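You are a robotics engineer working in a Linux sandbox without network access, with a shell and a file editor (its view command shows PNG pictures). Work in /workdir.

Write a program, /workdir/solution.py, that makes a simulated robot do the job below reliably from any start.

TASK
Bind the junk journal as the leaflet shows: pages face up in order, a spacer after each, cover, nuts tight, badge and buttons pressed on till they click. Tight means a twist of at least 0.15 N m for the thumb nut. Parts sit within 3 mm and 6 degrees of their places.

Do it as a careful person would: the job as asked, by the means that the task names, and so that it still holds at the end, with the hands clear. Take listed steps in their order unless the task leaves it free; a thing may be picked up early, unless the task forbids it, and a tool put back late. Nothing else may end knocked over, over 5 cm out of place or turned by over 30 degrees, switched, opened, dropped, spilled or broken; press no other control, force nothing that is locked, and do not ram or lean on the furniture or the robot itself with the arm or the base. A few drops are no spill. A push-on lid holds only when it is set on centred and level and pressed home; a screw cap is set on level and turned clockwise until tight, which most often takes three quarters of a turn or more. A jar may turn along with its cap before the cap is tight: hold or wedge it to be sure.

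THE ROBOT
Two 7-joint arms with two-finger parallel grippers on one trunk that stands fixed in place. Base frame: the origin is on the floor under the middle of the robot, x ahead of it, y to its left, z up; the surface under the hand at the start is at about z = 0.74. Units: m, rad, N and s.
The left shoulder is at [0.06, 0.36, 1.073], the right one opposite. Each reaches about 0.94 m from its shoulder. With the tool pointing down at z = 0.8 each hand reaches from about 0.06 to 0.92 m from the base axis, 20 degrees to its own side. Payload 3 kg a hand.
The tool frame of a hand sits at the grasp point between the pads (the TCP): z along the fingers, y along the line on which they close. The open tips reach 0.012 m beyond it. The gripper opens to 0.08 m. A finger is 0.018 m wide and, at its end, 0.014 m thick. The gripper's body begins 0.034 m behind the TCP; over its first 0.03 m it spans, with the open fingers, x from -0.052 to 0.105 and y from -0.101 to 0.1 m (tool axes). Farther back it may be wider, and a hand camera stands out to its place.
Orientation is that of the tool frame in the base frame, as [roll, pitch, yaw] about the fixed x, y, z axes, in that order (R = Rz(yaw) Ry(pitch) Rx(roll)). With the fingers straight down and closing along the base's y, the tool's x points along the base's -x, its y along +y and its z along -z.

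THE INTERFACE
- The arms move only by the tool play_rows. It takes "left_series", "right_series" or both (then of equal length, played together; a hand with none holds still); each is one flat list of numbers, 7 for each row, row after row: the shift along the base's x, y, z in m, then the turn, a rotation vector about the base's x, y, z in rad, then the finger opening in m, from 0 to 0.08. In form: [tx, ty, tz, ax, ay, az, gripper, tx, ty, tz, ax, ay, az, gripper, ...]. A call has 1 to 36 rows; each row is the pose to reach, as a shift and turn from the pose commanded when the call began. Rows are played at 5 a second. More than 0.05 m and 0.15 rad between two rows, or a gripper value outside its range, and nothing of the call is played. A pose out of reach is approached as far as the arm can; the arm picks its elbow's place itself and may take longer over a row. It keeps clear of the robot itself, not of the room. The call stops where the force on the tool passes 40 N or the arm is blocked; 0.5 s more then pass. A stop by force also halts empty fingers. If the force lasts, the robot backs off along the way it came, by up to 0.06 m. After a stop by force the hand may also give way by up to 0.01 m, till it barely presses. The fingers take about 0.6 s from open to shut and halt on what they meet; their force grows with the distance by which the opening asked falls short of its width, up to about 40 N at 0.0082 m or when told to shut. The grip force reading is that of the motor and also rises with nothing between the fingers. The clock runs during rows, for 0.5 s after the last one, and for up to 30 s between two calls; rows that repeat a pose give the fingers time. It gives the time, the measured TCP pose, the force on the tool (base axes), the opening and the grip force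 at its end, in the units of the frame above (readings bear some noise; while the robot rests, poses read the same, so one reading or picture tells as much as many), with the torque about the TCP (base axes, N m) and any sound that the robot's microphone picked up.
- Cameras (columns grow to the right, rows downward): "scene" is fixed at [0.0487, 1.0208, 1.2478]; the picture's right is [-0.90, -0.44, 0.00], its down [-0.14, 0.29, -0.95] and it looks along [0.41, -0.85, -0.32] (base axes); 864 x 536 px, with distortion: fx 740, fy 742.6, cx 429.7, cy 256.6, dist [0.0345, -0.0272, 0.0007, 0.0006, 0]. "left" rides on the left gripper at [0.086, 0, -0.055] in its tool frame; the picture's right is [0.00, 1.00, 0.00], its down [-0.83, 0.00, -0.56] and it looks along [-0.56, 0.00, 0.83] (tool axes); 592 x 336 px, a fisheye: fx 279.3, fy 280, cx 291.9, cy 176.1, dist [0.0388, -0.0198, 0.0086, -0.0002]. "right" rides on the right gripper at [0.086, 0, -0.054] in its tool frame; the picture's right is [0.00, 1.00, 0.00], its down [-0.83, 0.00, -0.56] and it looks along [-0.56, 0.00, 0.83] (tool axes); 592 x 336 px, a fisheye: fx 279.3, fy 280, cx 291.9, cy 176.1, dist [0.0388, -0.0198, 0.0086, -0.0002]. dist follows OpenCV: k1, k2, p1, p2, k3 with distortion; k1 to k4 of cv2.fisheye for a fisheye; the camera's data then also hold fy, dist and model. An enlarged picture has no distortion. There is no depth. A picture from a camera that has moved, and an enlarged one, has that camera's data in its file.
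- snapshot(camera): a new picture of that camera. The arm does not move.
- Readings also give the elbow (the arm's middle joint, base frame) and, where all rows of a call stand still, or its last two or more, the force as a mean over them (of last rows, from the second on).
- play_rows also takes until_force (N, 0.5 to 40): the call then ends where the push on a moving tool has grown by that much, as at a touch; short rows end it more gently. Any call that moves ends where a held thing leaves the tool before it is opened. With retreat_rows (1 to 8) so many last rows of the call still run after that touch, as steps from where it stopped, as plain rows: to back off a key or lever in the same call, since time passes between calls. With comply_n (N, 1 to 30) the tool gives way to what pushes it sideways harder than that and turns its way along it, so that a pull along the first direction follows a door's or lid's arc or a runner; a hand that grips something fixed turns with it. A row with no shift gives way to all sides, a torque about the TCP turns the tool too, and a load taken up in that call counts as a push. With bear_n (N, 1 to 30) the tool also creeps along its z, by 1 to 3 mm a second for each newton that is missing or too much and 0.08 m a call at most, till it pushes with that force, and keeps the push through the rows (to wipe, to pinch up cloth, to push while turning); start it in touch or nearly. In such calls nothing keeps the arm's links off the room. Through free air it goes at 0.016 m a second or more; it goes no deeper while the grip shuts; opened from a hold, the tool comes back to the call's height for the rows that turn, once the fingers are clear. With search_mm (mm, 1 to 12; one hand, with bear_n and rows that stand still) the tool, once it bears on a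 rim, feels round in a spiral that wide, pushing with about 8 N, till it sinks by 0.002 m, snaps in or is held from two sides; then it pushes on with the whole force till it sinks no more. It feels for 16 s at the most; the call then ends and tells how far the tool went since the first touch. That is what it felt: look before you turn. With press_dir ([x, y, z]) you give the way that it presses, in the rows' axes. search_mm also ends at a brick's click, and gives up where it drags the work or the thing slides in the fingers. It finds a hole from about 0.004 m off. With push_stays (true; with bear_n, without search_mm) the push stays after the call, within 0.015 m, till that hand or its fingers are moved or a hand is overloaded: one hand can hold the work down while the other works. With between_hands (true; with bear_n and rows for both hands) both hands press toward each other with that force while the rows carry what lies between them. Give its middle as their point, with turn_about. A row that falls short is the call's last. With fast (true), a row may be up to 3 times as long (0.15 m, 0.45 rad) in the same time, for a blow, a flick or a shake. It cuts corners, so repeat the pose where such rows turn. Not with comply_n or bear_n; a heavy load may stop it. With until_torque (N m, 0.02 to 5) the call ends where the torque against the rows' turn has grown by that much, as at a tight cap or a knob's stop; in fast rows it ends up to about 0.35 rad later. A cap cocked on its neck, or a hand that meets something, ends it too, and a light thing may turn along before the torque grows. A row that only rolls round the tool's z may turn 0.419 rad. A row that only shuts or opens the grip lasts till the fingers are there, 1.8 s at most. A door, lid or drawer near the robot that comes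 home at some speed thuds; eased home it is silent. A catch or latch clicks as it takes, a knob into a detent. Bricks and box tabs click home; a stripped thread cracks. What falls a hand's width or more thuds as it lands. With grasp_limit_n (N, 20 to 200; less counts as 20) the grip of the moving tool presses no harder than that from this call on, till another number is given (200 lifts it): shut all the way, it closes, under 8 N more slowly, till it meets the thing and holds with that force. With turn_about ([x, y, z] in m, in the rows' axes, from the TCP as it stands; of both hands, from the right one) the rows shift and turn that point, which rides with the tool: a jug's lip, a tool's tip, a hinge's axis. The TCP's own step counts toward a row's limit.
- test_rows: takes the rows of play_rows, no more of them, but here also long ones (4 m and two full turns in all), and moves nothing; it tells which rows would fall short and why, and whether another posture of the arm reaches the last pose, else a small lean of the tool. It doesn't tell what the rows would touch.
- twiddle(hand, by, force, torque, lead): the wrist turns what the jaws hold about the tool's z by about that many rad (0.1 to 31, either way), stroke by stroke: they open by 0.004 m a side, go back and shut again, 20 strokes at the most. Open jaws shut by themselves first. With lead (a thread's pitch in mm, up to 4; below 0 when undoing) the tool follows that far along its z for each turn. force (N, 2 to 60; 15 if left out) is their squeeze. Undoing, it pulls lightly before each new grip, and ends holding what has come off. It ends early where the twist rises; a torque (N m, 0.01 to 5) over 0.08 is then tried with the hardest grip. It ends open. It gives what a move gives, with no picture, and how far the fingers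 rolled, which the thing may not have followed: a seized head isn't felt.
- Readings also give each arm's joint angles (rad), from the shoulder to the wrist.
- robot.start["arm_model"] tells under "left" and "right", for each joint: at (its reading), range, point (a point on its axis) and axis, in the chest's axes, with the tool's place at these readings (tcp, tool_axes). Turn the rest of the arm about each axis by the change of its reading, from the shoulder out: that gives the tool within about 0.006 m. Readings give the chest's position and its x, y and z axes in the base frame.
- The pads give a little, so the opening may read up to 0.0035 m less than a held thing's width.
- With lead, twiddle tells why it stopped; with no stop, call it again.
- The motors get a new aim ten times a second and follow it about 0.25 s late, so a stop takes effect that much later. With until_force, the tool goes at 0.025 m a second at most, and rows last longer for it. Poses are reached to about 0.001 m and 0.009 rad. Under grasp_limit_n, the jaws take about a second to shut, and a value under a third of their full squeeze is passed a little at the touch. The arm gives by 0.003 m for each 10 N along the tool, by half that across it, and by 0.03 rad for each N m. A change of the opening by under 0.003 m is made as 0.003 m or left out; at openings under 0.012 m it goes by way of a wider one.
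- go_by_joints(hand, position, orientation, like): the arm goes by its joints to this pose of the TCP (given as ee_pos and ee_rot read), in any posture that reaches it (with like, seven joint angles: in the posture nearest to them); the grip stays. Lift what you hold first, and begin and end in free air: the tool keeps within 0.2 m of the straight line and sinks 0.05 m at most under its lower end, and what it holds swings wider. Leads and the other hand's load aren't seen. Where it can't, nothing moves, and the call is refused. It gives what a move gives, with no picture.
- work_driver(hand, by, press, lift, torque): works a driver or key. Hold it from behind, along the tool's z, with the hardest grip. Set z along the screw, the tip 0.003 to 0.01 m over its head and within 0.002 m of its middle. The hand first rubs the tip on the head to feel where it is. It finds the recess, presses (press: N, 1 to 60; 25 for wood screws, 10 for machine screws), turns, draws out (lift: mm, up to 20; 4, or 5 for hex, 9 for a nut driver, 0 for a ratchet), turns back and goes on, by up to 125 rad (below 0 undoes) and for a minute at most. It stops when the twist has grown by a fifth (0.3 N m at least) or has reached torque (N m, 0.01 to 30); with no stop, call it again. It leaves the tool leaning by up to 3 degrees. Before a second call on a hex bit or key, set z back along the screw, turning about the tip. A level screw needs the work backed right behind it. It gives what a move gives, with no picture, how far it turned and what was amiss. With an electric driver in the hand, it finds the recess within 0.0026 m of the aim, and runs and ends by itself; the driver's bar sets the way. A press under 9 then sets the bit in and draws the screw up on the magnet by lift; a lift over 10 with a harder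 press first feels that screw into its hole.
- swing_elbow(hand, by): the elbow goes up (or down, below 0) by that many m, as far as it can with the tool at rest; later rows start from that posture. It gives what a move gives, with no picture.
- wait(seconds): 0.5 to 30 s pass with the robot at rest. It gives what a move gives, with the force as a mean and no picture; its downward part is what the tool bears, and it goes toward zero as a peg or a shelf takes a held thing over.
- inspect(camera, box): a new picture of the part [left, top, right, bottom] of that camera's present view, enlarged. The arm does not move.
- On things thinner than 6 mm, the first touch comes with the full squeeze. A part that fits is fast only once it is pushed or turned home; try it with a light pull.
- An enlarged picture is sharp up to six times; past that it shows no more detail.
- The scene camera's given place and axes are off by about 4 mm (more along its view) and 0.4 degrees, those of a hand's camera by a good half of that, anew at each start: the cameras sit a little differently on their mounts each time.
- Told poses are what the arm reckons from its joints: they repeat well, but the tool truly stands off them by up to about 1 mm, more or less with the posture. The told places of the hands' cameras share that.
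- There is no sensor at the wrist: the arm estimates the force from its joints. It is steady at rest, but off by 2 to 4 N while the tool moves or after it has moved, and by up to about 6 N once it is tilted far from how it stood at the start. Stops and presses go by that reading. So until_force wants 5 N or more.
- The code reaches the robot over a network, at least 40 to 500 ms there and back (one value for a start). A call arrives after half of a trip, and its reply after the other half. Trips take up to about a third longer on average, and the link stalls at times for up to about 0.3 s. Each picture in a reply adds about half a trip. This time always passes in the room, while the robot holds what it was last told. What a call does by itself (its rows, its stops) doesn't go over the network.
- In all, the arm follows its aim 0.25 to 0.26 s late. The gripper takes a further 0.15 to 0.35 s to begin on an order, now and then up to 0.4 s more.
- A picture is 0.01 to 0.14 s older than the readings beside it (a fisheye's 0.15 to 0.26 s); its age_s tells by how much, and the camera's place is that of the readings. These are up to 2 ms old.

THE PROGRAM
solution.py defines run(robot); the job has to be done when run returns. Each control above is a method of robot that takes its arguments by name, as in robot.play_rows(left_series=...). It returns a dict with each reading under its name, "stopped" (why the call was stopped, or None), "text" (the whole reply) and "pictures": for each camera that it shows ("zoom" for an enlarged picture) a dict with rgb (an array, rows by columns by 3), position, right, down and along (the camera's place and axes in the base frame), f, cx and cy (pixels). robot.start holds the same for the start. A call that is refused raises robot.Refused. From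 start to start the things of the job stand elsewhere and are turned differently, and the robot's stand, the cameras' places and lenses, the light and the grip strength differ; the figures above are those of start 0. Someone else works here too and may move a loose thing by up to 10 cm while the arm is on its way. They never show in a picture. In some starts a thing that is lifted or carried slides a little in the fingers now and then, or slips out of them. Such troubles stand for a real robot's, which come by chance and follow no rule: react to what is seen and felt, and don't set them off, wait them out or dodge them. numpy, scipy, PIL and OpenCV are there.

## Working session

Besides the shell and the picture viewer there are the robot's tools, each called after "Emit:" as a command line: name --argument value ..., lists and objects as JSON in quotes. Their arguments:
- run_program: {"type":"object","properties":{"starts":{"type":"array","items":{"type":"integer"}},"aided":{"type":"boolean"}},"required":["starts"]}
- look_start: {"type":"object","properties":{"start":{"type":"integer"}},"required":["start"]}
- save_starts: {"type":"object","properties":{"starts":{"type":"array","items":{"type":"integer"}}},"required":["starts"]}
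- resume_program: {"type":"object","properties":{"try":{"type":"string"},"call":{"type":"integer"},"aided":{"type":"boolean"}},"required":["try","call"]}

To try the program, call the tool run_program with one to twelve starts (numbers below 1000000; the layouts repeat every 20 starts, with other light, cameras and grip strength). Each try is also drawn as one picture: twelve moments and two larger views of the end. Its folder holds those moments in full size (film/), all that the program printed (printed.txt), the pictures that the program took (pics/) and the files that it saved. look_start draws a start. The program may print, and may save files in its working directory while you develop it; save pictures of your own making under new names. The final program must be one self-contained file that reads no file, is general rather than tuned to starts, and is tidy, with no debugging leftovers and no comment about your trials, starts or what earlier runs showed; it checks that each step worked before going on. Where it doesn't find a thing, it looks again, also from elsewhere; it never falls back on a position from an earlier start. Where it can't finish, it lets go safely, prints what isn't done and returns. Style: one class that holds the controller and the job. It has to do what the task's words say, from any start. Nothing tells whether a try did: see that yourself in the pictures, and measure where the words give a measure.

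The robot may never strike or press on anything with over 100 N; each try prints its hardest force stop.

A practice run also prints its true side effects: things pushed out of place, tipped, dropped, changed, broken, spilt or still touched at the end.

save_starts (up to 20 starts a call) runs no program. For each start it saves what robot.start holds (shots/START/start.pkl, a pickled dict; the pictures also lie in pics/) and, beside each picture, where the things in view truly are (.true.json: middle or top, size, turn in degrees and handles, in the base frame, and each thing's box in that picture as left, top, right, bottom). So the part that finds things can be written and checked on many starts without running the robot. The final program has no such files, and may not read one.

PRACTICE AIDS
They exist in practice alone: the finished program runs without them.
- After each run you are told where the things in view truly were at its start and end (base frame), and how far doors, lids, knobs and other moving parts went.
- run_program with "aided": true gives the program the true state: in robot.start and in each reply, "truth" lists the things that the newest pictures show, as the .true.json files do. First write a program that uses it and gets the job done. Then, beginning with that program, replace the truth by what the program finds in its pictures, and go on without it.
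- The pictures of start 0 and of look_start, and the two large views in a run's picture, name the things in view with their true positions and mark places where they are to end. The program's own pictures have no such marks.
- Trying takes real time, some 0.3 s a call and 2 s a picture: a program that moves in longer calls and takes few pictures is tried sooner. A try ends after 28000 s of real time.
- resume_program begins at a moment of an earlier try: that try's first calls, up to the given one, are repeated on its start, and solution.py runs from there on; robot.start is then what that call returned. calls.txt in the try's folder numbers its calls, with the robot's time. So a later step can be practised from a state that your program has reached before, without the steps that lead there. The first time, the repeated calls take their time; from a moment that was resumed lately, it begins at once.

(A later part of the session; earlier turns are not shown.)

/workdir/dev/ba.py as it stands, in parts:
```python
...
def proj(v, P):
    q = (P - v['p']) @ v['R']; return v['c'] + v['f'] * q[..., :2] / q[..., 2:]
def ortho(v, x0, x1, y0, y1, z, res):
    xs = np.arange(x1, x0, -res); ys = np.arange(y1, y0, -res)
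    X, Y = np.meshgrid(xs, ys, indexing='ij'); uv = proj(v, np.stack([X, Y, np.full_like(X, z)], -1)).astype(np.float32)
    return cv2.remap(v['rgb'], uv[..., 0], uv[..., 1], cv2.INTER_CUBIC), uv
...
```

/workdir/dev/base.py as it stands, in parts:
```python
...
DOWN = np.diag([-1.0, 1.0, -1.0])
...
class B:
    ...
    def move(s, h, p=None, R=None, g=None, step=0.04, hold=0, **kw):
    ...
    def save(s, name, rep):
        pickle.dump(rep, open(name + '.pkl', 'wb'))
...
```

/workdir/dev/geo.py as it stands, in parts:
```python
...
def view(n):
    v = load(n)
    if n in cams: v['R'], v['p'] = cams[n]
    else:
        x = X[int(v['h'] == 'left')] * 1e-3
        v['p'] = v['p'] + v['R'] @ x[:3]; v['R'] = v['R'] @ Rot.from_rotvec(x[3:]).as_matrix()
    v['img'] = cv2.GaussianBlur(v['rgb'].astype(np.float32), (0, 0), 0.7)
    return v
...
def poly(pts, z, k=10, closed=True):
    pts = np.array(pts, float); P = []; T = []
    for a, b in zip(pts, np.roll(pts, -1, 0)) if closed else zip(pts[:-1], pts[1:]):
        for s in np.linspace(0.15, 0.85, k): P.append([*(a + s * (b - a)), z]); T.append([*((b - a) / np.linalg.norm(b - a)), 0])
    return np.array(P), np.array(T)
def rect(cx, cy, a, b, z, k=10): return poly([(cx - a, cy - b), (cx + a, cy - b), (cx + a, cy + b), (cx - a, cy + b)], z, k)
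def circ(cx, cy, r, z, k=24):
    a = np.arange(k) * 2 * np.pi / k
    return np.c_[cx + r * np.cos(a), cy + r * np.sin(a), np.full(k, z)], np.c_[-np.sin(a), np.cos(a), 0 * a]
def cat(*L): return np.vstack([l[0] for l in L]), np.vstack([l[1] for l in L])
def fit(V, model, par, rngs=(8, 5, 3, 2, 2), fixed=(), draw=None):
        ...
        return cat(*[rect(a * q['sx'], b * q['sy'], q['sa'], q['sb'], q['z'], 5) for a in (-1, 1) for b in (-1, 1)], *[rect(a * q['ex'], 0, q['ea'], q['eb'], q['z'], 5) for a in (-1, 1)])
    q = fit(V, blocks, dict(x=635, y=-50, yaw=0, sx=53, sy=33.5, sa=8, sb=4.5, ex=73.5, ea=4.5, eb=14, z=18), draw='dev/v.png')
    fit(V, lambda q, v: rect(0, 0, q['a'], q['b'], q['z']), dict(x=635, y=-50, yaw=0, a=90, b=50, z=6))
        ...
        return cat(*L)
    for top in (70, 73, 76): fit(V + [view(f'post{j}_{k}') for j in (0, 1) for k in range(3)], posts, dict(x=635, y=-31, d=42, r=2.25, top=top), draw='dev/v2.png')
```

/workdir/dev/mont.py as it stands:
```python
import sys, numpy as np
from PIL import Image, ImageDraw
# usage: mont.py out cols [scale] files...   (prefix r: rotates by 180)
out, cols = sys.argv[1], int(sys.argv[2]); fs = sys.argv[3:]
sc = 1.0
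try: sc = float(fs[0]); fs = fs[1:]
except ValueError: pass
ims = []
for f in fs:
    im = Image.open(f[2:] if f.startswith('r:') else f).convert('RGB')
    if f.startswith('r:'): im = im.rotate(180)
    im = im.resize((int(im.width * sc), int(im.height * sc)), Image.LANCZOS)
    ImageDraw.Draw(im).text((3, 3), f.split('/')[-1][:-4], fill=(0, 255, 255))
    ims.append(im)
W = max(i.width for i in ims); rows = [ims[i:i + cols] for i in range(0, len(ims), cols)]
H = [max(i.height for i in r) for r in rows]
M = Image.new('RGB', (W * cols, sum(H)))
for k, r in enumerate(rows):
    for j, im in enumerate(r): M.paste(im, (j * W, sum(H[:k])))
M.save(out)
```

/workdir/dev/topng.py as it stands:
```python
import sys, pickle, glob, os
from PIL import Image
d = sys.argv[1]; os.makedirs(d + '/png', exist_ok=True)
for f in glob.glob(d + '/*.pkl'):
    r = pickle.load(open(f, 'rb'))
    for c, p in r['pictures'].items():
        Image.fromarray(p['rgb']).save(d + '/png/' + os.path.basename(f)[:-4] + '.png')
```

View /workdir/dev/v.png

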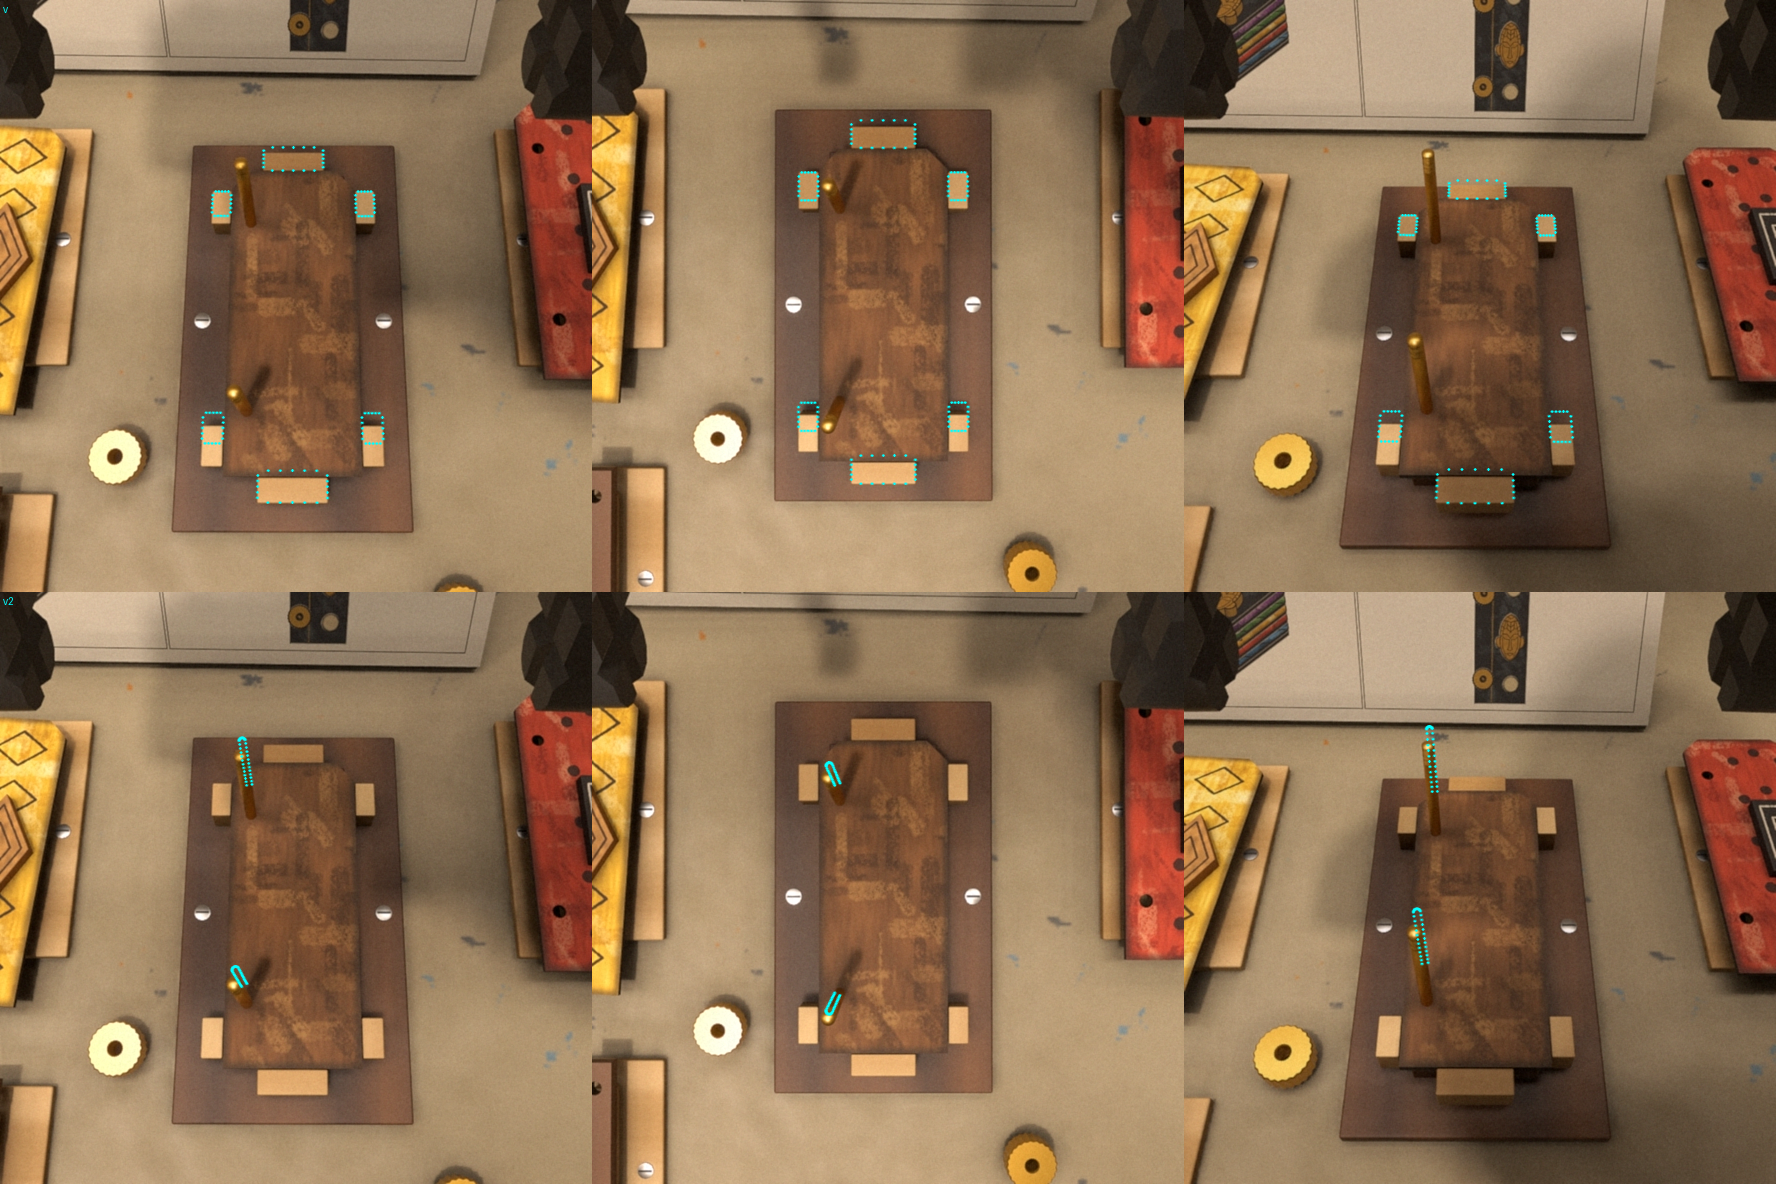

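```bash
cd /workdir; python3 - <<'EOF'
import re
s=open('dev/geo.py').read()
s=s.replace("dict(x=635, y=-50, yaw=0, sx=53, sy=33.5, sa=8, sb=4.5, ex=73.5, ea=4.5, eb=14, z=18), draw","dict(x=630.7, y=-49.3, yaw=0, sx=54, sy=32.7, sa=8, sb=4.2, ex=73, ea=4.5, eb=14, z=19.3), rngs=(4,3,2,2), draw")
s=s.replace("dict(x=635, y=-31, d=42, r=2.25, top=top)","dict(x=630.7, y=-30.3, d=42, r=2.3, top=top), rngs=(5,3,2,2,2)")
s+='''
    def back(q, v): return poly([(-q['a'], -q['b']), (q['a'] - q['c'], -q['b']), (q['a'], -q['b'] + q['c']), (q['a'], q['b'] - q['c']), (q['a'] - q['c'], q['b']), (-q['a'], q['b'])], q['z'])
    fit(V, back, dict(x=630.7, y=-49.3, yaw=0, a=68, b=28, c=8, z=20), rngs=(3,2,2))
    def page(q, v): return cat(back(q, v), circ(q['hx'] + q['hd'], q['hy'], q['r'], q['z']), circ(q['hx'] - q['hd'], q['hy'], q['r'], q['z']))
    for n, x, y, yaw in (('red', 670, -185, 0), ('front', 676, -269, 7), ('purple', 680, -357, 4), ('blue', 670, 175, 0), ('yellow', 656, 90, -4), ('green', 655, 271, -2)):
        print(n); W = [view(f'{n}_{k}') for k in range(3)]
        q = fit(W, page, dict(x=x, y=y, yaw=yaw, a=68, b=28, c=8, z=17, hx=0, hd=42, hy=19, r=3), fixed=('a','b','c','hx','hd','hy','r','z'))
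        q = fit(W, page, q, rngs=(3,2,2))
        im = [ortho(w, (q['x']-75)*1e-3, (q['x']+75)*1e-3, (q['y']-40)*1e-3, (q['y']+40)*1e-3, (740+q['z'])*1e-3, 0.00025)[0] for w in W[:1]]
        cv2.imwrite(f'dev/o_{n}.png', im[0][..., ::-1])
        if n == 'front':
            fit(W, lambda q, v: rect(q['bx'], q['by'], q['s'], q['s'], q['h'], 6), dict(x=q['x'], y=q['y'], yaw=q['yaw'], bx=0, by=-8.5, s=3, h=21), fixed=('x', 'y', 'yaw'), rngs=(5,3,2,2), draw='dev/v3.png')
            for a in (-1, 1): fit(W, lambda q, v: circ(q['bx'], q['by'], q['s'], q['h'], 16), dict(x=q['x'], y=q['y'], yaw=q['yaw'], bx=a*48, by=-11, s=1.5, h=23), fixed=('x', 'y', 'yaw'), rngs=(5,3,2,2), draw=f'dev/v{5+a}.png')
    W = [view(f'spacer_{k}') for k in range(3)]
    fit(W, lambda q, v: cat(rect(0, 0, q['a'], q['b'], q['z']), circ(q['hd'], 0, q['r'], q['z']), circ(-q['hd'], 0, q['r'], q['z'])), dict(x=505, y=175, yaw=0, a=53, b=7, z=20, hd=42, r=3), rngs=(5,3,2,2))
'''
open('dev/geo.py','w').write(s)
EOF
python3 dev/geo.py; python3 dev/mont.py dev/v.png 1 dev/v2.png dev/v3.png dev/v4.png;  python3 dev/mont.py dev/v2.png 6 dev/o_*.png
```

```text
{'x': 630.76, 'y': -49.32, 'yaw': -0.02, 'sx': 54.76, 'sy': 32.72, 'sa': 9.13, 'sb': 4.18, 'ex': 73.21, 'ea': 4.66, 'eb': 13.92, 'z': 19.33} med 0.09
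{'x': 630.79, 'y': -49.34, 'yaw': -0.03, 'a': 90.05, 'b': 50.08, 'z': 5.12} med 0.09
{'x': 630.69, 'y': -49.31, 'yaw': 0.0, 's': 40.95, 'r': 3.52, 'z': 6.48} med 0.14
{'x': 630.76, 'y': -30.39, 'd': 41.97, 'r': 2.48, 'top': 69.76} med 0.3
{'x': 630.76, 'y': -30.39, 'd': 41.97, 'r': 2.48, 'top': 69.85} med 0.3
{'x': 630.76, 'y': -30.38, 'd': 41.98, 'r': 2.49, 'top': 73.57} med 0.25
{'x': 630.69, 'y': -49.34, 'yaw': -0.01, 'a': 68.41, 'b': 28.05, 'c': 9.37, 'z': 19.89} med 0.23
red
{'x': 669.95, 'y': -184.65, 'yaw': -0.07} med 0.92
{'x': 670.73, 'y': -184.49, 'yaw': -0.06, 'a': 68.56, 'b': 28.09, 'c': 9.08, 'z': 15.68, 'hx': 0.3, 'hd': 42.14, 'hy': 19.02, 'r': 2.91} med 0.21
front
{'x': 676.62, 'y': -268.59, 'yaw': 6.61} med 0.65
{'x': 676.45, 'y': -268.74, 'yaw': 6.62, 'a': 67.99, 'b': 28.01, 'c': 9.05, 'z': 17.76, 'hx': 0.02, 'hd': 41.98, 'hy': 19.08, 'r': 2.92} med 0.37
{'bx': 0.0, 'by': -8.96, 's': 2.84, 'h': 21.36} med 0.22
{'bx': -47.02, 'by': -10.97, 's': 1.24, 'h': 22.65} med 0.17
{'bx': 46.97, 'by': -10.99, 's': 1.13, 'h': 22.87} med 0.27
purple
{'x': 680.21, 'y': -356.19, 'yaw': 4.29} med 0.91
{'x': 680.8, 'y': -356.18, 'yaw': 4.23, 'a': 68.18, 'b': 28.15, 'c': 9.13, 'z': 15.77, 'hx': -0.04, 'hd': 42.13, 'hy': 19.11, 'r': 2.9} med 0.28
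blue
{'x': 670.17, 'y': 175.56, 'yaw': -0.09} med 0.51
{'x': 670.41, 'y': 175.6, 'yaw': -0.05, 'a': 67.97, 'b': 28.0, 'c': 8.93, 'z': 16.32, 'hx': 0.05, 'hd': 41.96, 'hy': 19.01, 'r': 2.91} med 0.19
yellow
{'x': 656.21, 'y': 91.2, 'yaw': -3.71} med 0.54
{'x': 656.31, 'y': 91.23, 'yaw': -3.69, 'a': 67.72, 'b': 27.95, 'c': 9.01, 'z': 16.97, 'hx': -0.03, 'hd': 41.85, 'hy': 18.92, 'r': 2.9} med 0.26
green
{'x': 655.43, 'y': 271.23, 'yaw': -1.84} med 0.6
{'x': 655.76, 'y': 271.15, 'yaw': -1.85, 'a': 68.03, 'b': 28.01, 'c': 9.05, 'z': 16.53, 'hx': 0.05, 'hd': 42.0, 'hy': 19.0, 'r': 2.9} med 0.21
{'x': 505.7, 'y': 175.68, 'yaw': -0.02, 'a': 53.0, 'b': 7.02, 'z': 20.1, 'hd': 41.96, 'r': 2.96} med 0.21
```

View /workdir/dev/v2.png

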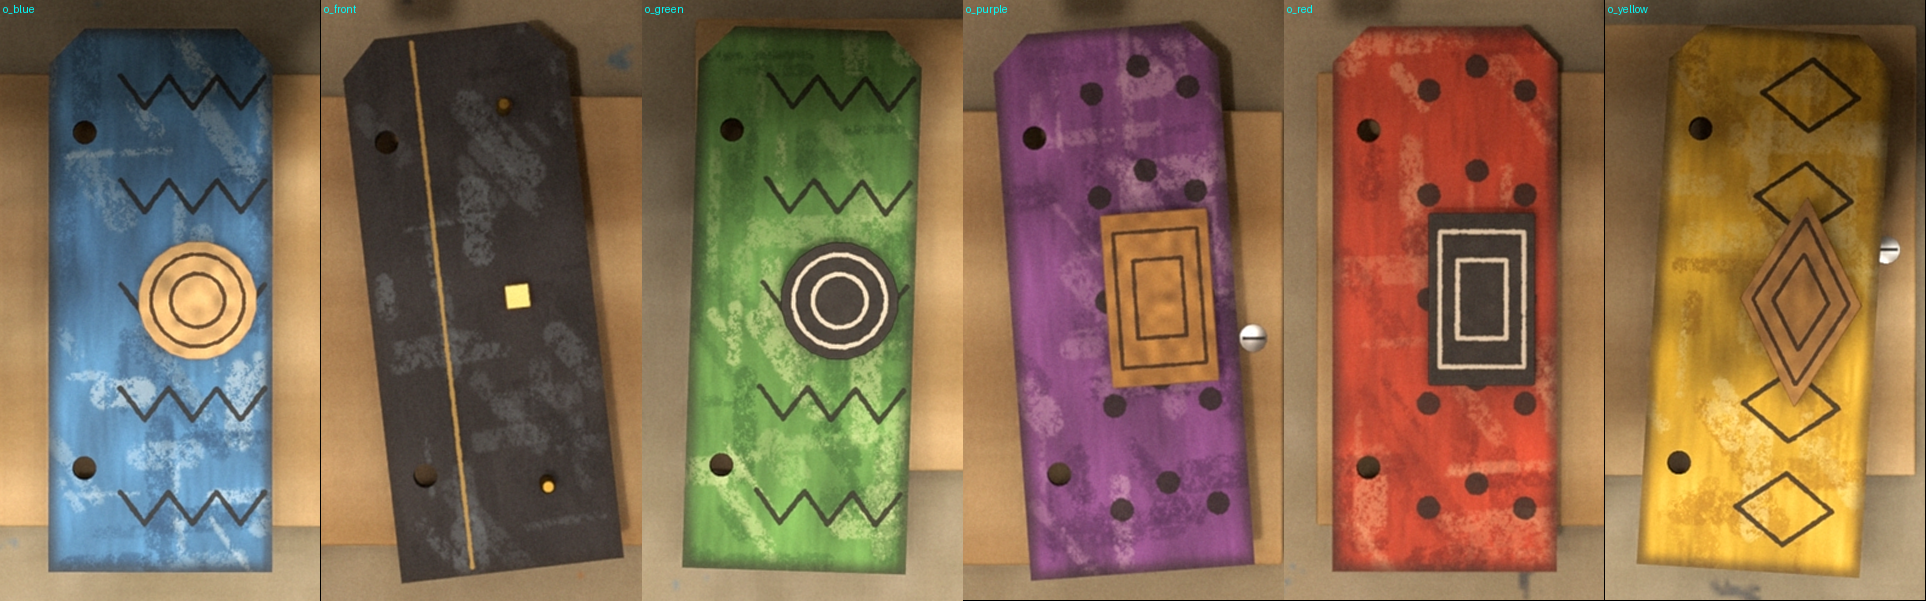

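```bash
cd /workdir; cat dev/base.py - > solution.py <<'EOF'
def run(robot):
    b = B(robot)
    sc = robot.start['pictures']['scene']; A = np.array([sc['right'], sc['down'], sc['along']])
    p = np.array([0.42, 0.32, 1.0]); d = p - sc['position']; d /= np.linalg.norm(d)
    def shot(name, P, half):
        q = A @ (P - sc['position']); u = sc['cx'] + sc['f'] * q[0] / q[2]; v = sc['cy'] + sc['f'] * q[1] / q[2]; s = half / q[2] * sc['f']
        r = dict(robot.inspect(camera='scene', box=[int(u - s), int(v - s), int(u + s), int(v + s)])); r['pose'] = b.last; b.save(name, r)
    z = np.array([0, 0, -1.0]); z -= d * (z @ d); z /= np.linalg.norm(z)
    R = np.array([np.cross(-d, z), -d, z]).T
    b.move('left', p, R, hold=2); shot('side', p - 0.05 * z + 0.02 * R[:, 0], 0.11); shot('side2', p - 0.02 * z, 0.05)
    R = np.array([-d, np.cross(z, -d), z]).T
    b.move('left', p, R, g=0.04, hold=4); shot('front', p - 0.05 * z, 0.11); shot('front2', p - 0.02 * z, 0.05)
    b.move('left', [0.42, 0.32, 0.9], DOWN, hold=4)
    for g in (0.056, 0.014, 0.0):
        r = b.move('left', g=g, hold=6); print(r['left_width'], r['left_finger_force'])
        r = dict(robot.inspect(camera='left', box=[200, 170, 384, 336])); r['pose'] = b.last; b.save('fing%d' % (g * 1000), r)
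    b.move('left', [0.42, 0.45, 1.0], DOWN)
    b.move('right', [0.63, -0.0495, 0.87], DOWN, g=0.07, hold=2)
    r = b.move('right', [0.63, -0.0495, 0.762], DOWN, step=0.005, until_force=6); print(r['text'])
    r = dict(robot.snapshot(camera='right')); b.save('down', r)
    shot('down2', np.array([0.63, -0.05, 0.8]), 0.12)
    r = b.move('right', [0.63, -0.0495, 0.87], DOWN)
    for dx in (-0.012, 0.012):
        b.move('right', [0.63 + dx, -0.0495, 0.83], DOWN)
        r = b.move('right', [0.63 + dx, -0.0495, 0.762], DOWN, step=0.005, until_force=6); print(dx, r['stopped'], r['right_ee_pos'], r['right_ft_force'])
        b.move('right', [0.63 + dx, -0.0495, 0.83], DOWN)
    b.move('right', [0.45, -0.35, 0.83], DOWN, g=0.0); b.move('right', [0.45, -0.35, 0.77], DOWN, hold=3)
    r = b.move('right', [0.45, -0.35, 0.745], DOWN, step=0.001, until_force=6); print(r['text'])
    r = robot.wait(seconds=0.5); print(r['text'])
    r = robot.play_rows(right_series=[0, 0, 0, 0, 0, 0, 0] * 3); print(r['right_ee_pos'], r['right_ft_force'])
    r = robot.play_rows(right_series=[0, 0, 0.01, 0, 0, 0, 0] * 3); print(r['right_ee_pos'], r['right_ft_force'])
EOF
```

```text
(no output)
```

Emit:
run_program --starts '[0]'

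```text
start 0: the program ran to its end; ended at 56 s after 31 calls; force stops 0; side effects: none; picture: runs/005_start0/film.png
truly, at the start (base frame, m): blue page middle [0.67, 0.175, 0.758], turned -90.0 degrees; spacer strip middle [0.505, 0.275, 0.757], turned -90.0 degrees; red page middle [0.67, -0.185, 0.758], turned -90.0 degrees; spacer strip middle [0.505, 0.225, 0.757], turned -90.0 degrees; yellow page middle [0.656, 0.09, 0.758], turned -94.0 degrees; spacer strip middle [0.505, 0.175, 0.757], turned -90.0 degrees; green page middle [0.655, 0.271, 0.758], turned -92.0 degrees; spacer strip middle [0.505, 0.125, 0.757], turned -90.0 degrees; purple page middle [0.68, -0.357, 0.758], turned -86.0 degrees; spacer strip middle [0.505, 0.075, 0.757], turned -90.0 degrees; front cover middle [0.676, -0.269, 0.758], turned -83.0 degrees; thumb nut middle [0.57, 0.024, 0.746], turned -37.0 degrees; thumb nut middle [0.51, -0.116, 0.746], turned -78.0 degrees; mask badge middle [0.535, -0.463, 0.744], turned -122.0 degrees; bone button middle [0.553, -0.294, 0.744], turned -8.0 degrees; bone button middle [0.434, -0.231, 0.744], turned -112.0 degrees
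truly, at the end (base frame, m): blue page middle [0.67, 0.175, 0.758], turned -90.0 degrees; spacer strip middle [0.505, 0.275, 0.757], turned -90.0 degrees; red page middle [0.67, -0.185, 0.758], turned -90.0 degrees; spacer strip middle [0.505, 0.225, 0.757], turned -90.0 degrees; yellow page middle [0.656, 0.09, 0.758], turned -94.0 degrees; spacer strip middle [0.505, 0.175, 0.757], turned -90.0 degrees; green page middle [0.655, 0.271, 0.758], turned -92.0 degrees; spacer strip middle [0.505, 0.125, 0.757], turned -90.0 degrees; purple page middle [0.68, -0.357, 0.758], turned -86.0 degrees; spacer strip middle [0.505, 0.075, 0.757], turned -90.0 degrees; front cover middle [0.676, -0.269, 0.758], turned -83.0 degrees; thumb nut middle [0.57, 0.024, 0.746], turned -37.0 degrees; thumb nut middle [0.51, -0.116, 0.746], turned -78.0 degrees; mask badge middle [0.535, -0.463, 0.744], turned -122.0 degrees; bone button middle [0.553, -0.294, 0.744], turned -8.0 degrees; bone button middle [0.434, -0.231, 0.744], turned -112.0 degrees
ce: 31.4
left_joint angles: [-0.119, -0.452, -0.127, 2.728, -0.079, 0.862, -0.182]
left_elbow: [-0.0049, 0.3631, 1.3929]
right_ee_pos: [0.6299, -0.0502, 0.7617]
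right_ee_rot: [3.142, 0.0, -3.141]
right_ft_force: [-1.2, -3.2, 0.9]
right_ft_torque: [0.53, -0.15, 0.17]
right_width: 0.0699
right_finger_force: 0.0
right_joint angles: [0.4, 0.773, 0.101, 1.784, -0.127, 0.592, 0.578]
right_elbow: [0.3141, -0.243, 1.2421]
right joints allow a turn about the tool's z of: [2.094, -4.712]
chest position: [-0.0001, -0.0002, 1.0729]
chest axes: [[1.0, 0.0, 0.0], [0.0, 1.0, 0.0], [0.0, 0.0, 1.0]]
-0.012 None [0.6173, -0.0496, 0.7623] [-1.4, -3.3, 1.6]
0.012 None [0.6426, -0.0493, 0.7623] [-2.1, -2.1, 3.0]
t: 51.7
left_ee_pos: [0.4196, 0.4496, 0.9996]
left_ee_rot: [3.137, 0.002, 3.141]
left_ft_force: [-0.1, -1.2, 1.7]
left_ft_torque: [0.23, 0.11, -0.07]
left_width: 0.0
left_finger_force: 30.5
left_joint angles: [-0.119, -0.454, -0.127, 2.728, -0.079, 0.862, -0.182]
left_elbow: [-0.0058, 0.3632, 1.3931]
right_ee_pos: [0.449, -0.3504, 0.7524]
right_ee_rot: [-3.14, 0.0, 3.138]
right_ft_force: [-1.6, -3.2, 2.6]
right_ft_torque: [0.41, -0.06, 0.07]
right_width: 0.0
right_finger_force: 31.3
right_joint angles: [0.012, 0.375, 0.003, 2.697, -0.037, 0.07, 0.056]
right_elbow: [0.2531, -0.3568, 1.3368]
right joints allow a turn about the tool's z of: [2.967, -4.538]
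chest position: [-0.0001, -0.0002, 1.0729]
chest axes: [[1.0, 0.0, 0.0], [0.0, 1.0, 0.0], [0.0, 0.0, 1.0]]
stopped in row 20 (right hand): the force on the tool changed by as much as was asked; the commanded pose now lies on the row's line, as far along as the tool got
t: 52.9
left_ee_pos: [0.4196, 0.4496, 0.9996]
left_ee_rot: [3.137, 0.002, 3.141]
left_ft_force: [0.0, -1.2, 1.6]
left_mean force: [-0.05, -1.23, 1.64]
left_ft_torque: [0.23, 0.11, -0.07]
left_width: 0.0
left_finger_force: 30.9
left_joint angles: [-0.119, -0.454, -0.127, 2.728, -0.079, 0.862, -0.182]
left_elbow: [-0.0058, 0.3632, 1.3931]
right_ee_pos: [0.4491, -0.3504, 0.7524]
right_ee_rot: [-3.14, 0.0, 3.138]
right_ft_force: [-1.3, -3.1, 2.5]
right_mean force: [-1.4, -3.17, 2.43]
right_ft_torque: [0.41, -0.03, 0.1]
right_width: 0.0
right_finger_force: 30.9
right_joint angles: [0.014, 0.375, 0.003, 2.697, -0.037, 0.07, 0.056]
right_elbow: [0.2531, -0.3568, 1.3368]
chest position: [-0.0001, -0.0002, 1.0729]
chest axes: [[1.0, 0.0, 0.0], [0.0, 1.0, 0.0], [0.0, 0.0, 1.0]]
[0.4491, -0.3504, 0.7524] [-1.4, -3.3, 2.6]
[0.4495, -0.3505, 0.7622] [-1.1, -1.8, 2.3]
```

```bash
cd /workdir; python3 dev/topng.py runs/005_start0; head -3 runs/005_start0/printed.txt; P=runs/005_start0/png; python3 dev/mont.py dev/v.png 4 0.55 $P/side.png $P/side2.png $P/front.png $P/front2.png $P/fing56.png $P/fing14.png $P/fing0.png $P/down2.png
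```

```text
0.0561 0.1
0.0147 0.1
0.0 31.1
```

View /workdir/dev/v.png

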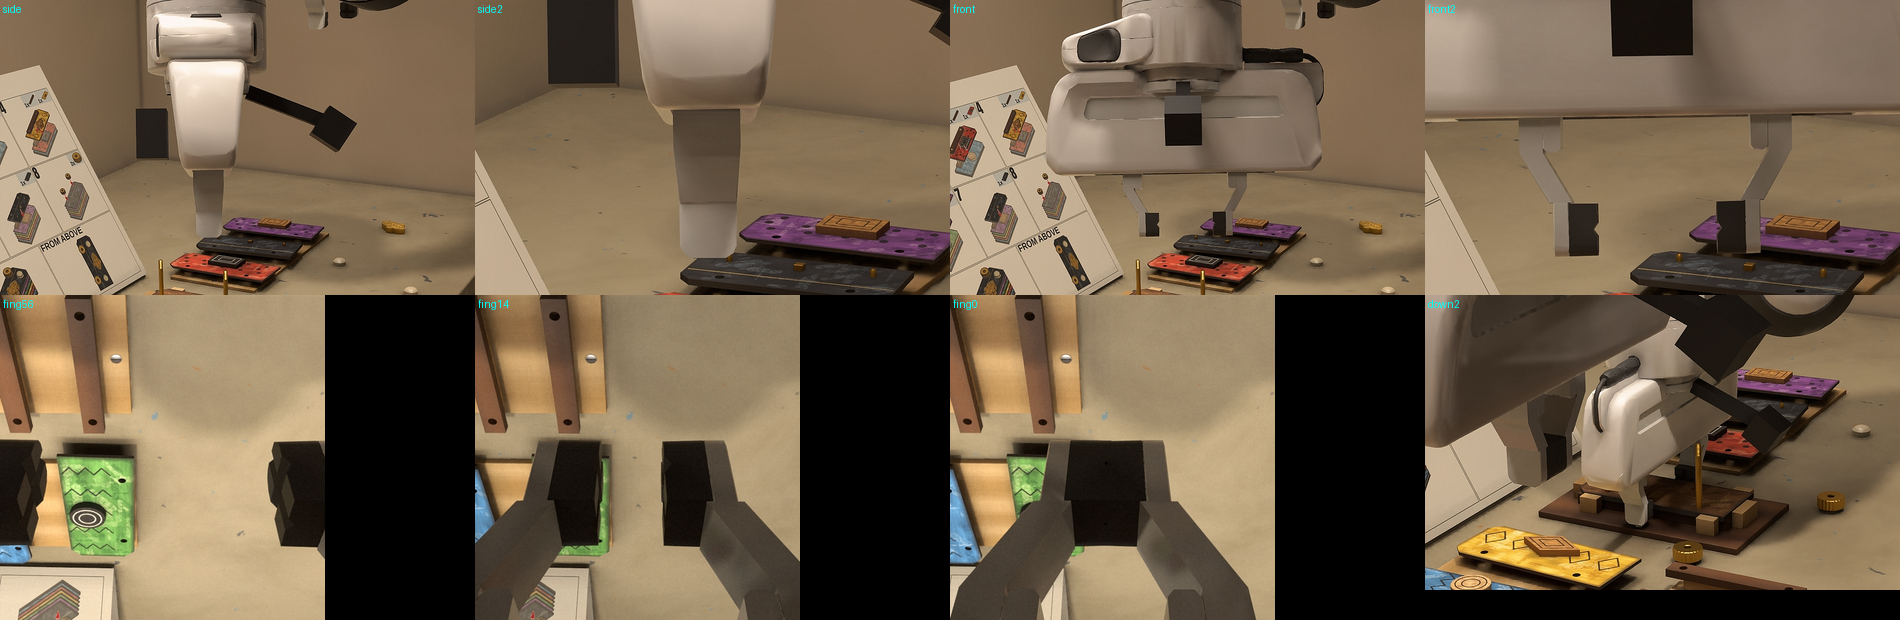

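```bash
cd /workdir; df -h . | tail -1; cat > dev/geo2.py <<'EOF'
import sys; sys.path.insert(0, 'dev')
from geo import *
# badge outline from a rectified picture, crown up
v = view('mask_0'); res = 0.00005; yaw = np.radians(-32)
a = np.arange(-560, 560) * res; U, W = np.meshgrid(-a, -a[160:-160], indexing='ij')
def rect_img(v, c, yaw, z):
    P = np.stack([c[0] + U * np.cos(yaw) - W * np.sin(yaw), c[1] + U * np.sin(yaw) + W * np.cos(yaw), np.full_like(U, z)], -1)
    uv = proj(v, P).astype(np.float32); return cv2.remap(v['rgb'], uv[..., 0], uv[..., 1], cv2.INTER_CUBIC)
c = np.array([0.5357, -0.4623])
for it in range(3):
    im = rect_img(v, c, yaw, 0.748); hsv = cv2.cvtColor(im, cv2.COLOR_RGB2HSV)
    m = ((hsv[..., 1] > 150) & (hsv[..., 2] > 110)).astype(np.uint8); m = cv2.morphologyEx(m, cv2.MORPH_CLOSE, np.ones((5, 5)))
    k = max(cv2.findContours(m, cv2.RETR_EXTERNAL, cv2.CHAIN_APPROX_NONE)[0], key=len); f = np.zeros_like(m); cv2.fillPoly(f, [k], 1)
    Q = np.c_[U[f > 0], W[f > 0]]; e = np.linalg.eigh(np.cov(Q.T))[1][:, 1]; d = np.arctan(e[1] / e[0])
    mid = np.array([(Q[:, 0].max() + Q[:, 0].min()) / 2, Q[:, 1].mean()]); print(c, np.degrees(yaw), mid, np.degrees(d), Q.min(0), Q.max(0), Q.mean(0))
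    c = c + np.array([[np.cos(yaw), -np.sin(yaw)], [np.sin(yaw), np.cos(yaw)]]) @ mid; yaw += d
p = cv2.approxPolyDP(k, 2.5, True)[:, 0]; print(np.round(np.c_[U[p[:, 1], p[:, 0]], W[p[:, 1], p[:, 0]]] * 1e3, 1).tolist())
cv2.imwrite('dev/v.png', im[::2, ::2, ::-1])
W_ = [view(f'thumb_{k}') for k in range(3)]
q = fit(W_, lambda q, v: cat(circ(0, 0, q['r'], q['z'], 60), circ(0, 0, q['h'], q['z'], 30)), dict(x=510.7, y=-115.4, r=11, h=3.3, z=12), rngs=(10, 6, 4, 4))
def can(q, v, top=True):
    d = v['p'][:2] * 1e3 - [q['x'], q['y']]; a0 = np.arctan2(d[1], d[0])
    def arc(a, z): return np.c_[q['r'] * np.cos(a), q['r'] * np.sin(a), 0 * a + z], np.c_[-np.sin(a), np.cos(a), 0 * a]
    steep = np.linalg.norm(d) < 30
    return arc(np.linspace(0, 6.28, 60), q['z']) if steep else cat(arc(a0 + np.linspace(-1.8, 1.8, 40), q['z']), arc(a0 + np.linspace(-1.2, 1.2, 30), q['z0']))
fit([view(f'bone_{k}') for k in range(3)], can, dict(x=553.5, y=-293.4, r=8.5, z=6, z0=0), rngs=(10, 6, 4, 3), draw='dev/v2.png')
fit(W_, can, dict(x=q['x'], y=q['y'], r=11.3, z=11.4, z0=3), rngs=(6, 4, 4), draw='dev/v3.png')
# page thickness, gold line
for n, x, y, yaw, z in (('red', 670.7, -184.5, -0.06, 16.3), ('front', 676.45, -268.74, 6.62, 17.76), ('blue', 670.41, 175.6, -0.05, 16.32)):
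    v = view(n + '_1'); s = np.arange(-6, 3, 0.25); R = Rot.from_euler('z', yaw, degrees=True).as_matrix()
    P = np.array([[[-68, yy, z + dz] for dz in s] for yy in np.linspace(-20, 20, 21)]) @ R.T + [x, y, 740]
    uv = proj(v, P * 1e-3).astype(np.float32); print(n, [(float(a), int(b)) for a, b in zip(s, cv2.remap(v['img'], uv[..., 0], uv[..., 1], 1).mean((0, 2)))][6:32])
v = view('front_0'); s = np.arange(6, 14, 0.25); R = Rot.from_euler('z', 6.62, degrees=True).as_matrix()
P = np.array([[[xx, yy, 17.76] for yy in s] for xx in np.linspace(-60, 60, 41)]) @ R.T + [676.45, -268.74, 740]
uv = proj(v, P * 1e-3).astype(np.float32); print([(float(a), int(b)) for a, b in zip(s, cv2.remap(v['img'], uv[..., 0], uv[..., 1], 1).mean((0, 2)))])
EOF
python3 dev/geo2.py;  python3 dev/mont.py dev/v2.png 1 0.6 dev/v2.png dev/v3.png; python3 dev/mont.py dev/v.png 2 dev/v2.png dev/v.png
```

```text
/dev/vda        252G  1.7G   80G   2% /
[ 0.5357 -0.4623] -32.0 [-0.0109      0.00061736] -88.38815217976463 [-0.023  -0.0148] [0.0012 0.0164] [-0.01258931  0.00061736]
[ 0.52678343 -0.45600033] -120.38815217976463 [ 2.50000000e-05 -1.67939888e-03] 0.10375884857830635 [-0.01555 -0.01205] [0.0156  0.01245] [-4.41444297e-05 -1.67939888e-03]
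[ 0.5253221  -0.45517236] -120.28439333118631 [ 0.00000000e+00 -1.57584172e-05] -0.06556102101767348 [-0.0156 -0.0104] [0.0156  0.01415] [-6.42832350e-05 -1.57584172e-05]
[[15.6, 8.5], [15.2, 11.4], [14.4, 12.8], [13.4, 13.3], [13.6, 12.6], [14.6, 11.5], [14.9, 10.7], [14.8, 9.9], [14.9, 7.6], [14.7, 6.4], [13.0, 3.4], [12.6, 2.9], [9.9, 2.3], [9.6, 2.1], [8.2, -1.7], [7.2, -2.8], [7.1, -3.3], [4.8, -6.3], [2.8, -7.4], [-0.4, -9.6], [-0.8, -9.6], [-3.5, -7.4], [-5.3, -6.4], [-6.3, -5.4], [-6.4, -4.8], [-6.8, -4.5], [-8.4, -1.8], [-8.8, -1.5], [-10.2, 2.8], [-13.4, 4.1], [-13.6, 5.2], [-13.9, 5.4], [-15.0, 7.8], [-14.9, 11.8], [-13.9, 12.8], [-13.2, 14.2], [-14.2, 13.6], [-14.9, 12.6], [-15.6, 10.0], [-15.2, 6.6], [-14.4, 4.6], [-13.5, 3.6], [-12.2, 2.8], [-10.7, 2.6], [-10.4, 2.3], [-10.0, 0.6], [-8.7, -2.6], [-6.8, -5.6], [-5.8, -6.8], [-3.9, -8.6], [-0.8, -10.4], [1.2, -9.7], [2.3, -9.0], [4.6, -7.4], [5.7, -6.2], [7.8, -3.4], [8.9, -1.2], [10.0, 1.6], [11.7, 1.8], [12.9, 2.5], [14.0, 3.8], [15.0, 5.9]]
{'x': 510.86, 'y': -115.72, 'r': 10.69, 'h': 3.36, 'z': 11.66} med 1.2
{'x': 553.79, 'y': -293.39, 'r': 8.5, 'z': 5.0, 'z0': 0.2} med 0.18
{'x': 510.79, 'y': -115.71, 'r': 10.72, 'z': 10.79, 'z0': 2.25} med 1.82
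red [(-4.5, 18), (-4.25, 18), (-4.0, 18), (-3.75, 18), (-3.5, 18), (-3.25, 17), (-3.0, 17), (-2.75, 17), (-2.5, 16), (-2.25, 16), (-2.0, 16), (-1.75, 16), (-1.5, 17), (-1.25, 18), (-1.0, 19), (-0.75, 21), (-0.5, 24), (-0.25, 27), (0.0, 29), (0.25, 30), (0.5, 32), (0.75, 32), (1.0, 32), (1.25, 32), (1.5, 33), (1.75, 33)]
front [(-4.5, 22), (-4.25, 21), (-4.0, 20), (-3.75, 19), (-3.5, 17), (-3.25, 17), (-3.0, 16), (-2.75, 16), (-2.5, 15), (-2.25, 16), (-2.0, 16), (-1.75, 16), (-1.5, 16), (-1.25, 16), (-1.0, 16), (-0.75, 16), (-0.5, 16), (-0.25, 17), (0.0, 18), (0.25, 19), (0.5, 19), (0.75, 20), (1.0, 20), (1.25, 20), (1.5, 20), (1.75, 21)]
blue [(-4.5, 15), (-4.25, 15), (-4.0, 14), (-3.75, 14), (-3.5, 13), (-3.25, 13), (-3.0, 13), (-2.75, 13), (-2.5, 13), (-2.25, 13), (-2.0, 13), (-1.75, 13), (-1.5, 13), (-1.25, 13), (-1.0, 14), (-0.75, 15), (-0.5, 16), (-0.25, 18), (0.0, 22), (0.25, 26), (0.5, 29), (0.75, 32), (1.0, 34), (1.25, 34), (1.5, 35), (1.75, 35)]
[(6.0, 59), (6.25, 59), (6.5, 59), (6.75, 60), (7.0, 61), (7.25, 62), (7.5, 62), (7.75, 63), (8.0, 63), (8.25, 63), (8.5, 62), (8.75, 62), (9.0, 67), (9.25, 84), (9.5, 106), (9.75, 124), (10.0, 127), (10.25, 115), (10.5, 93), (10.75, 74), (11.0, 64), (11.25, 62), (11.5, 61), (11.75, 61), (12.0, 60), (12.25, 59), (12.5, 58), (12.75, 58), (13.0, 57), (13.25, 58), (13.5, 58), (13.75, 58)]
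```

View /workdir/dev/v.png

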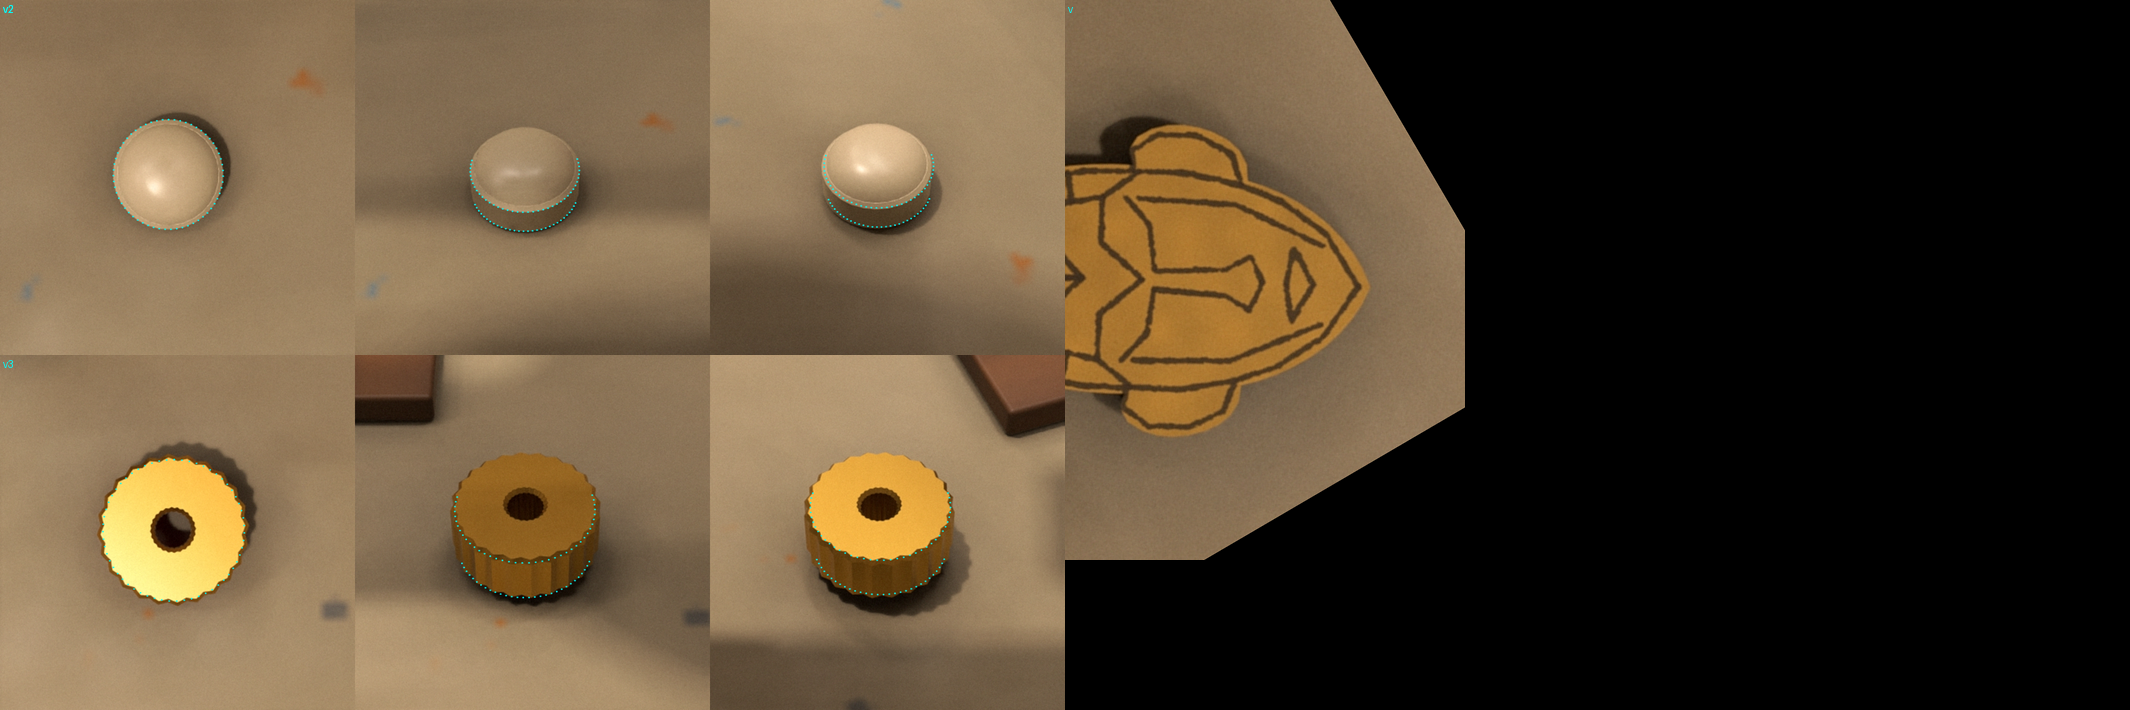

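```bash
cd /workdir; cat > dev/geo3.py <<'EOF'
import sys; sys.path.insert(0, 'dev')
from geo import *
v = view('mask_0'); res = 0.00005; yaw = np.radians(-30.3)
a = np.arange(-560, 560) * res; U, W = np.meshgrid(-a, -a[160:-160], indexing='ij')
def rect_img(v, c, yaw, z):
    P = np.stack([c[0] + U * np.cos(yaw) - W * np.sin(yaw), c[1] + U * np.sin(yaw) + W * np.cos(yaw), np.full_like(U, z)], -1)
    uv = proj(v, P).astype(np.float32); return cv2.remap(v['rgb'], uv[..., 0], uv[..., 1], cv2.INTER_CUBIC)
c = np.array([0.5357, -0.4623])
for it in range(3):
    im = rect_img(v, c, yaw, 0.748); hsv = cv2.cvtColor(im, cv2.COLOR_RGB2HSV)
    m = ((hsv[..., 1] > 145) & (hsv[..., 2] > 100)).astype(np.uint8); m = cv2.morphologyEx(m, cv2.MORPH_CLOSE, cv2.getStructuringElement(cv2.MORPH_ELLIPSE, (21, 21)))
    k = max(cv2.findContours(m, cv2.RETR_EXTERNAL, cv2.CHAIN_APPROX_NONE)[0], key=cv2.contourArea); f = np.zeros_like(m); cv2.fillPoly(f, [k], 1)
    Q = np.c_[U[f > 0], W[f > 0]]; e = np.linalg.eigh(np.cov(Q.T))[1][:, 1]; d = np.arctan(e[1] / e[0])
    mid = np.array([(Q[:, 0].max() + Q[:, 0].min()) / 2, Q[:, 1].mean()]); print(c, np.degrees(yaw), mid, np.degrees(d), Q.min(0), Q.max(0), Q.mean(0))
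    c = c + np.array([[np.cos(yaw), -np.sin(yaw)], [np.sin(yaw), np.cos(yaw)]]) @ mid; yaw += d
p = cv2.approxPolyDP(k, 2.0, True)[:, 0]; print(np.round(np.c_[U[p[:, 1], p[:, 0]], W[p[:, 1], p[:, 0]]] * 1e3, 1).tolist())
cv2.polylines(im, [p], True, (0, 255, 255), 1)
cv2.imwrite('dev/v.png', im[::2, ::2, ::-1])
EOF
python3 dev/geo3.py
```

```text
[ 0.5357 -0.4623] -30.299999999999997 [0.0004     0.00082481] -1.7355876773451777 [-0.023  -0.0147] [0.0238  0.01655] [8.99110353e-05 8.24812438e-04]
[ 0.5364615  -0.46178967] -32.03558767734518 [ 0.00000000e+00 -9.19369082e-06] 0.0036598016591394135 [-0.0234  -0.01565] [0.0234 0.0156] [-3.11978209e-04 -9.19369082e-06]
[ 0.53645662 -0.46179747] -32.03192787568604 [0.00000000e+00 1.12283686e-06] -0.002955499244223518 [-0.0234  -0.01565] [0.0234 0.0156] [-3.10989265e-04  1.12283686e-06]
[[23.4, -0.2], [22.6, 2.2], [21.7, 3.8], [20.5, 5.2], [18.7, 6.8], [16.5, 8.2], [15.0, 9.0], [12.6, 9.9], [9.2, 10.8], [4.1, 11.4], [1.0, 11.4], [0.6, 12.0], [0.6, 12.8], [0.8, 13.4], [0.2, 14.4], [-1.3, 15.2], [-3.4, 15.6], [-6.0, 15.4], [-7.6, 14.8], [-8.8, 14.2], [-9.8, 13.3], [-10.6, 12.0], [-10.8, 10.6], [-11.1, 10.2], [-13.1, 9.6], [-16.0, 8.3], [-17.7, 7.2], [-19.5, 5.9], [-21.7, 3.4], [-22.6, 2.0], [-23.4, 0.2], [-23.4, -0.1], [-22.6, -1.8], [-21.8, -3.1], [-20.2, -5.1], [-19.0, -6.2], [-16.1, -8.2], [-14.3, -9.1], [-11.2, -10.2], [-11.0, -10.5], [-10.8, -12.0], [-10.2, -13.0], [-8.8, -14.2], [-7.2, -15.0], [-5.5, -15.5], [-4.2, -15.6], [-2.6, -15.5], [-1.2, -15.1], [0.2, -14.3], [0.8, -13.3], [0.6, -13.0], [0.4, -12.0], [0.5, -11.6], [0.8, -11.4], [4.4, -11.4], [8.9, -10.8], [13.0, -9.8], [14.8, -9.0], [17.0, -8.0], [18.8, -6.8], [20.0, -5.6], [21.6, -3.9], [22.7, -2.1]]
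```

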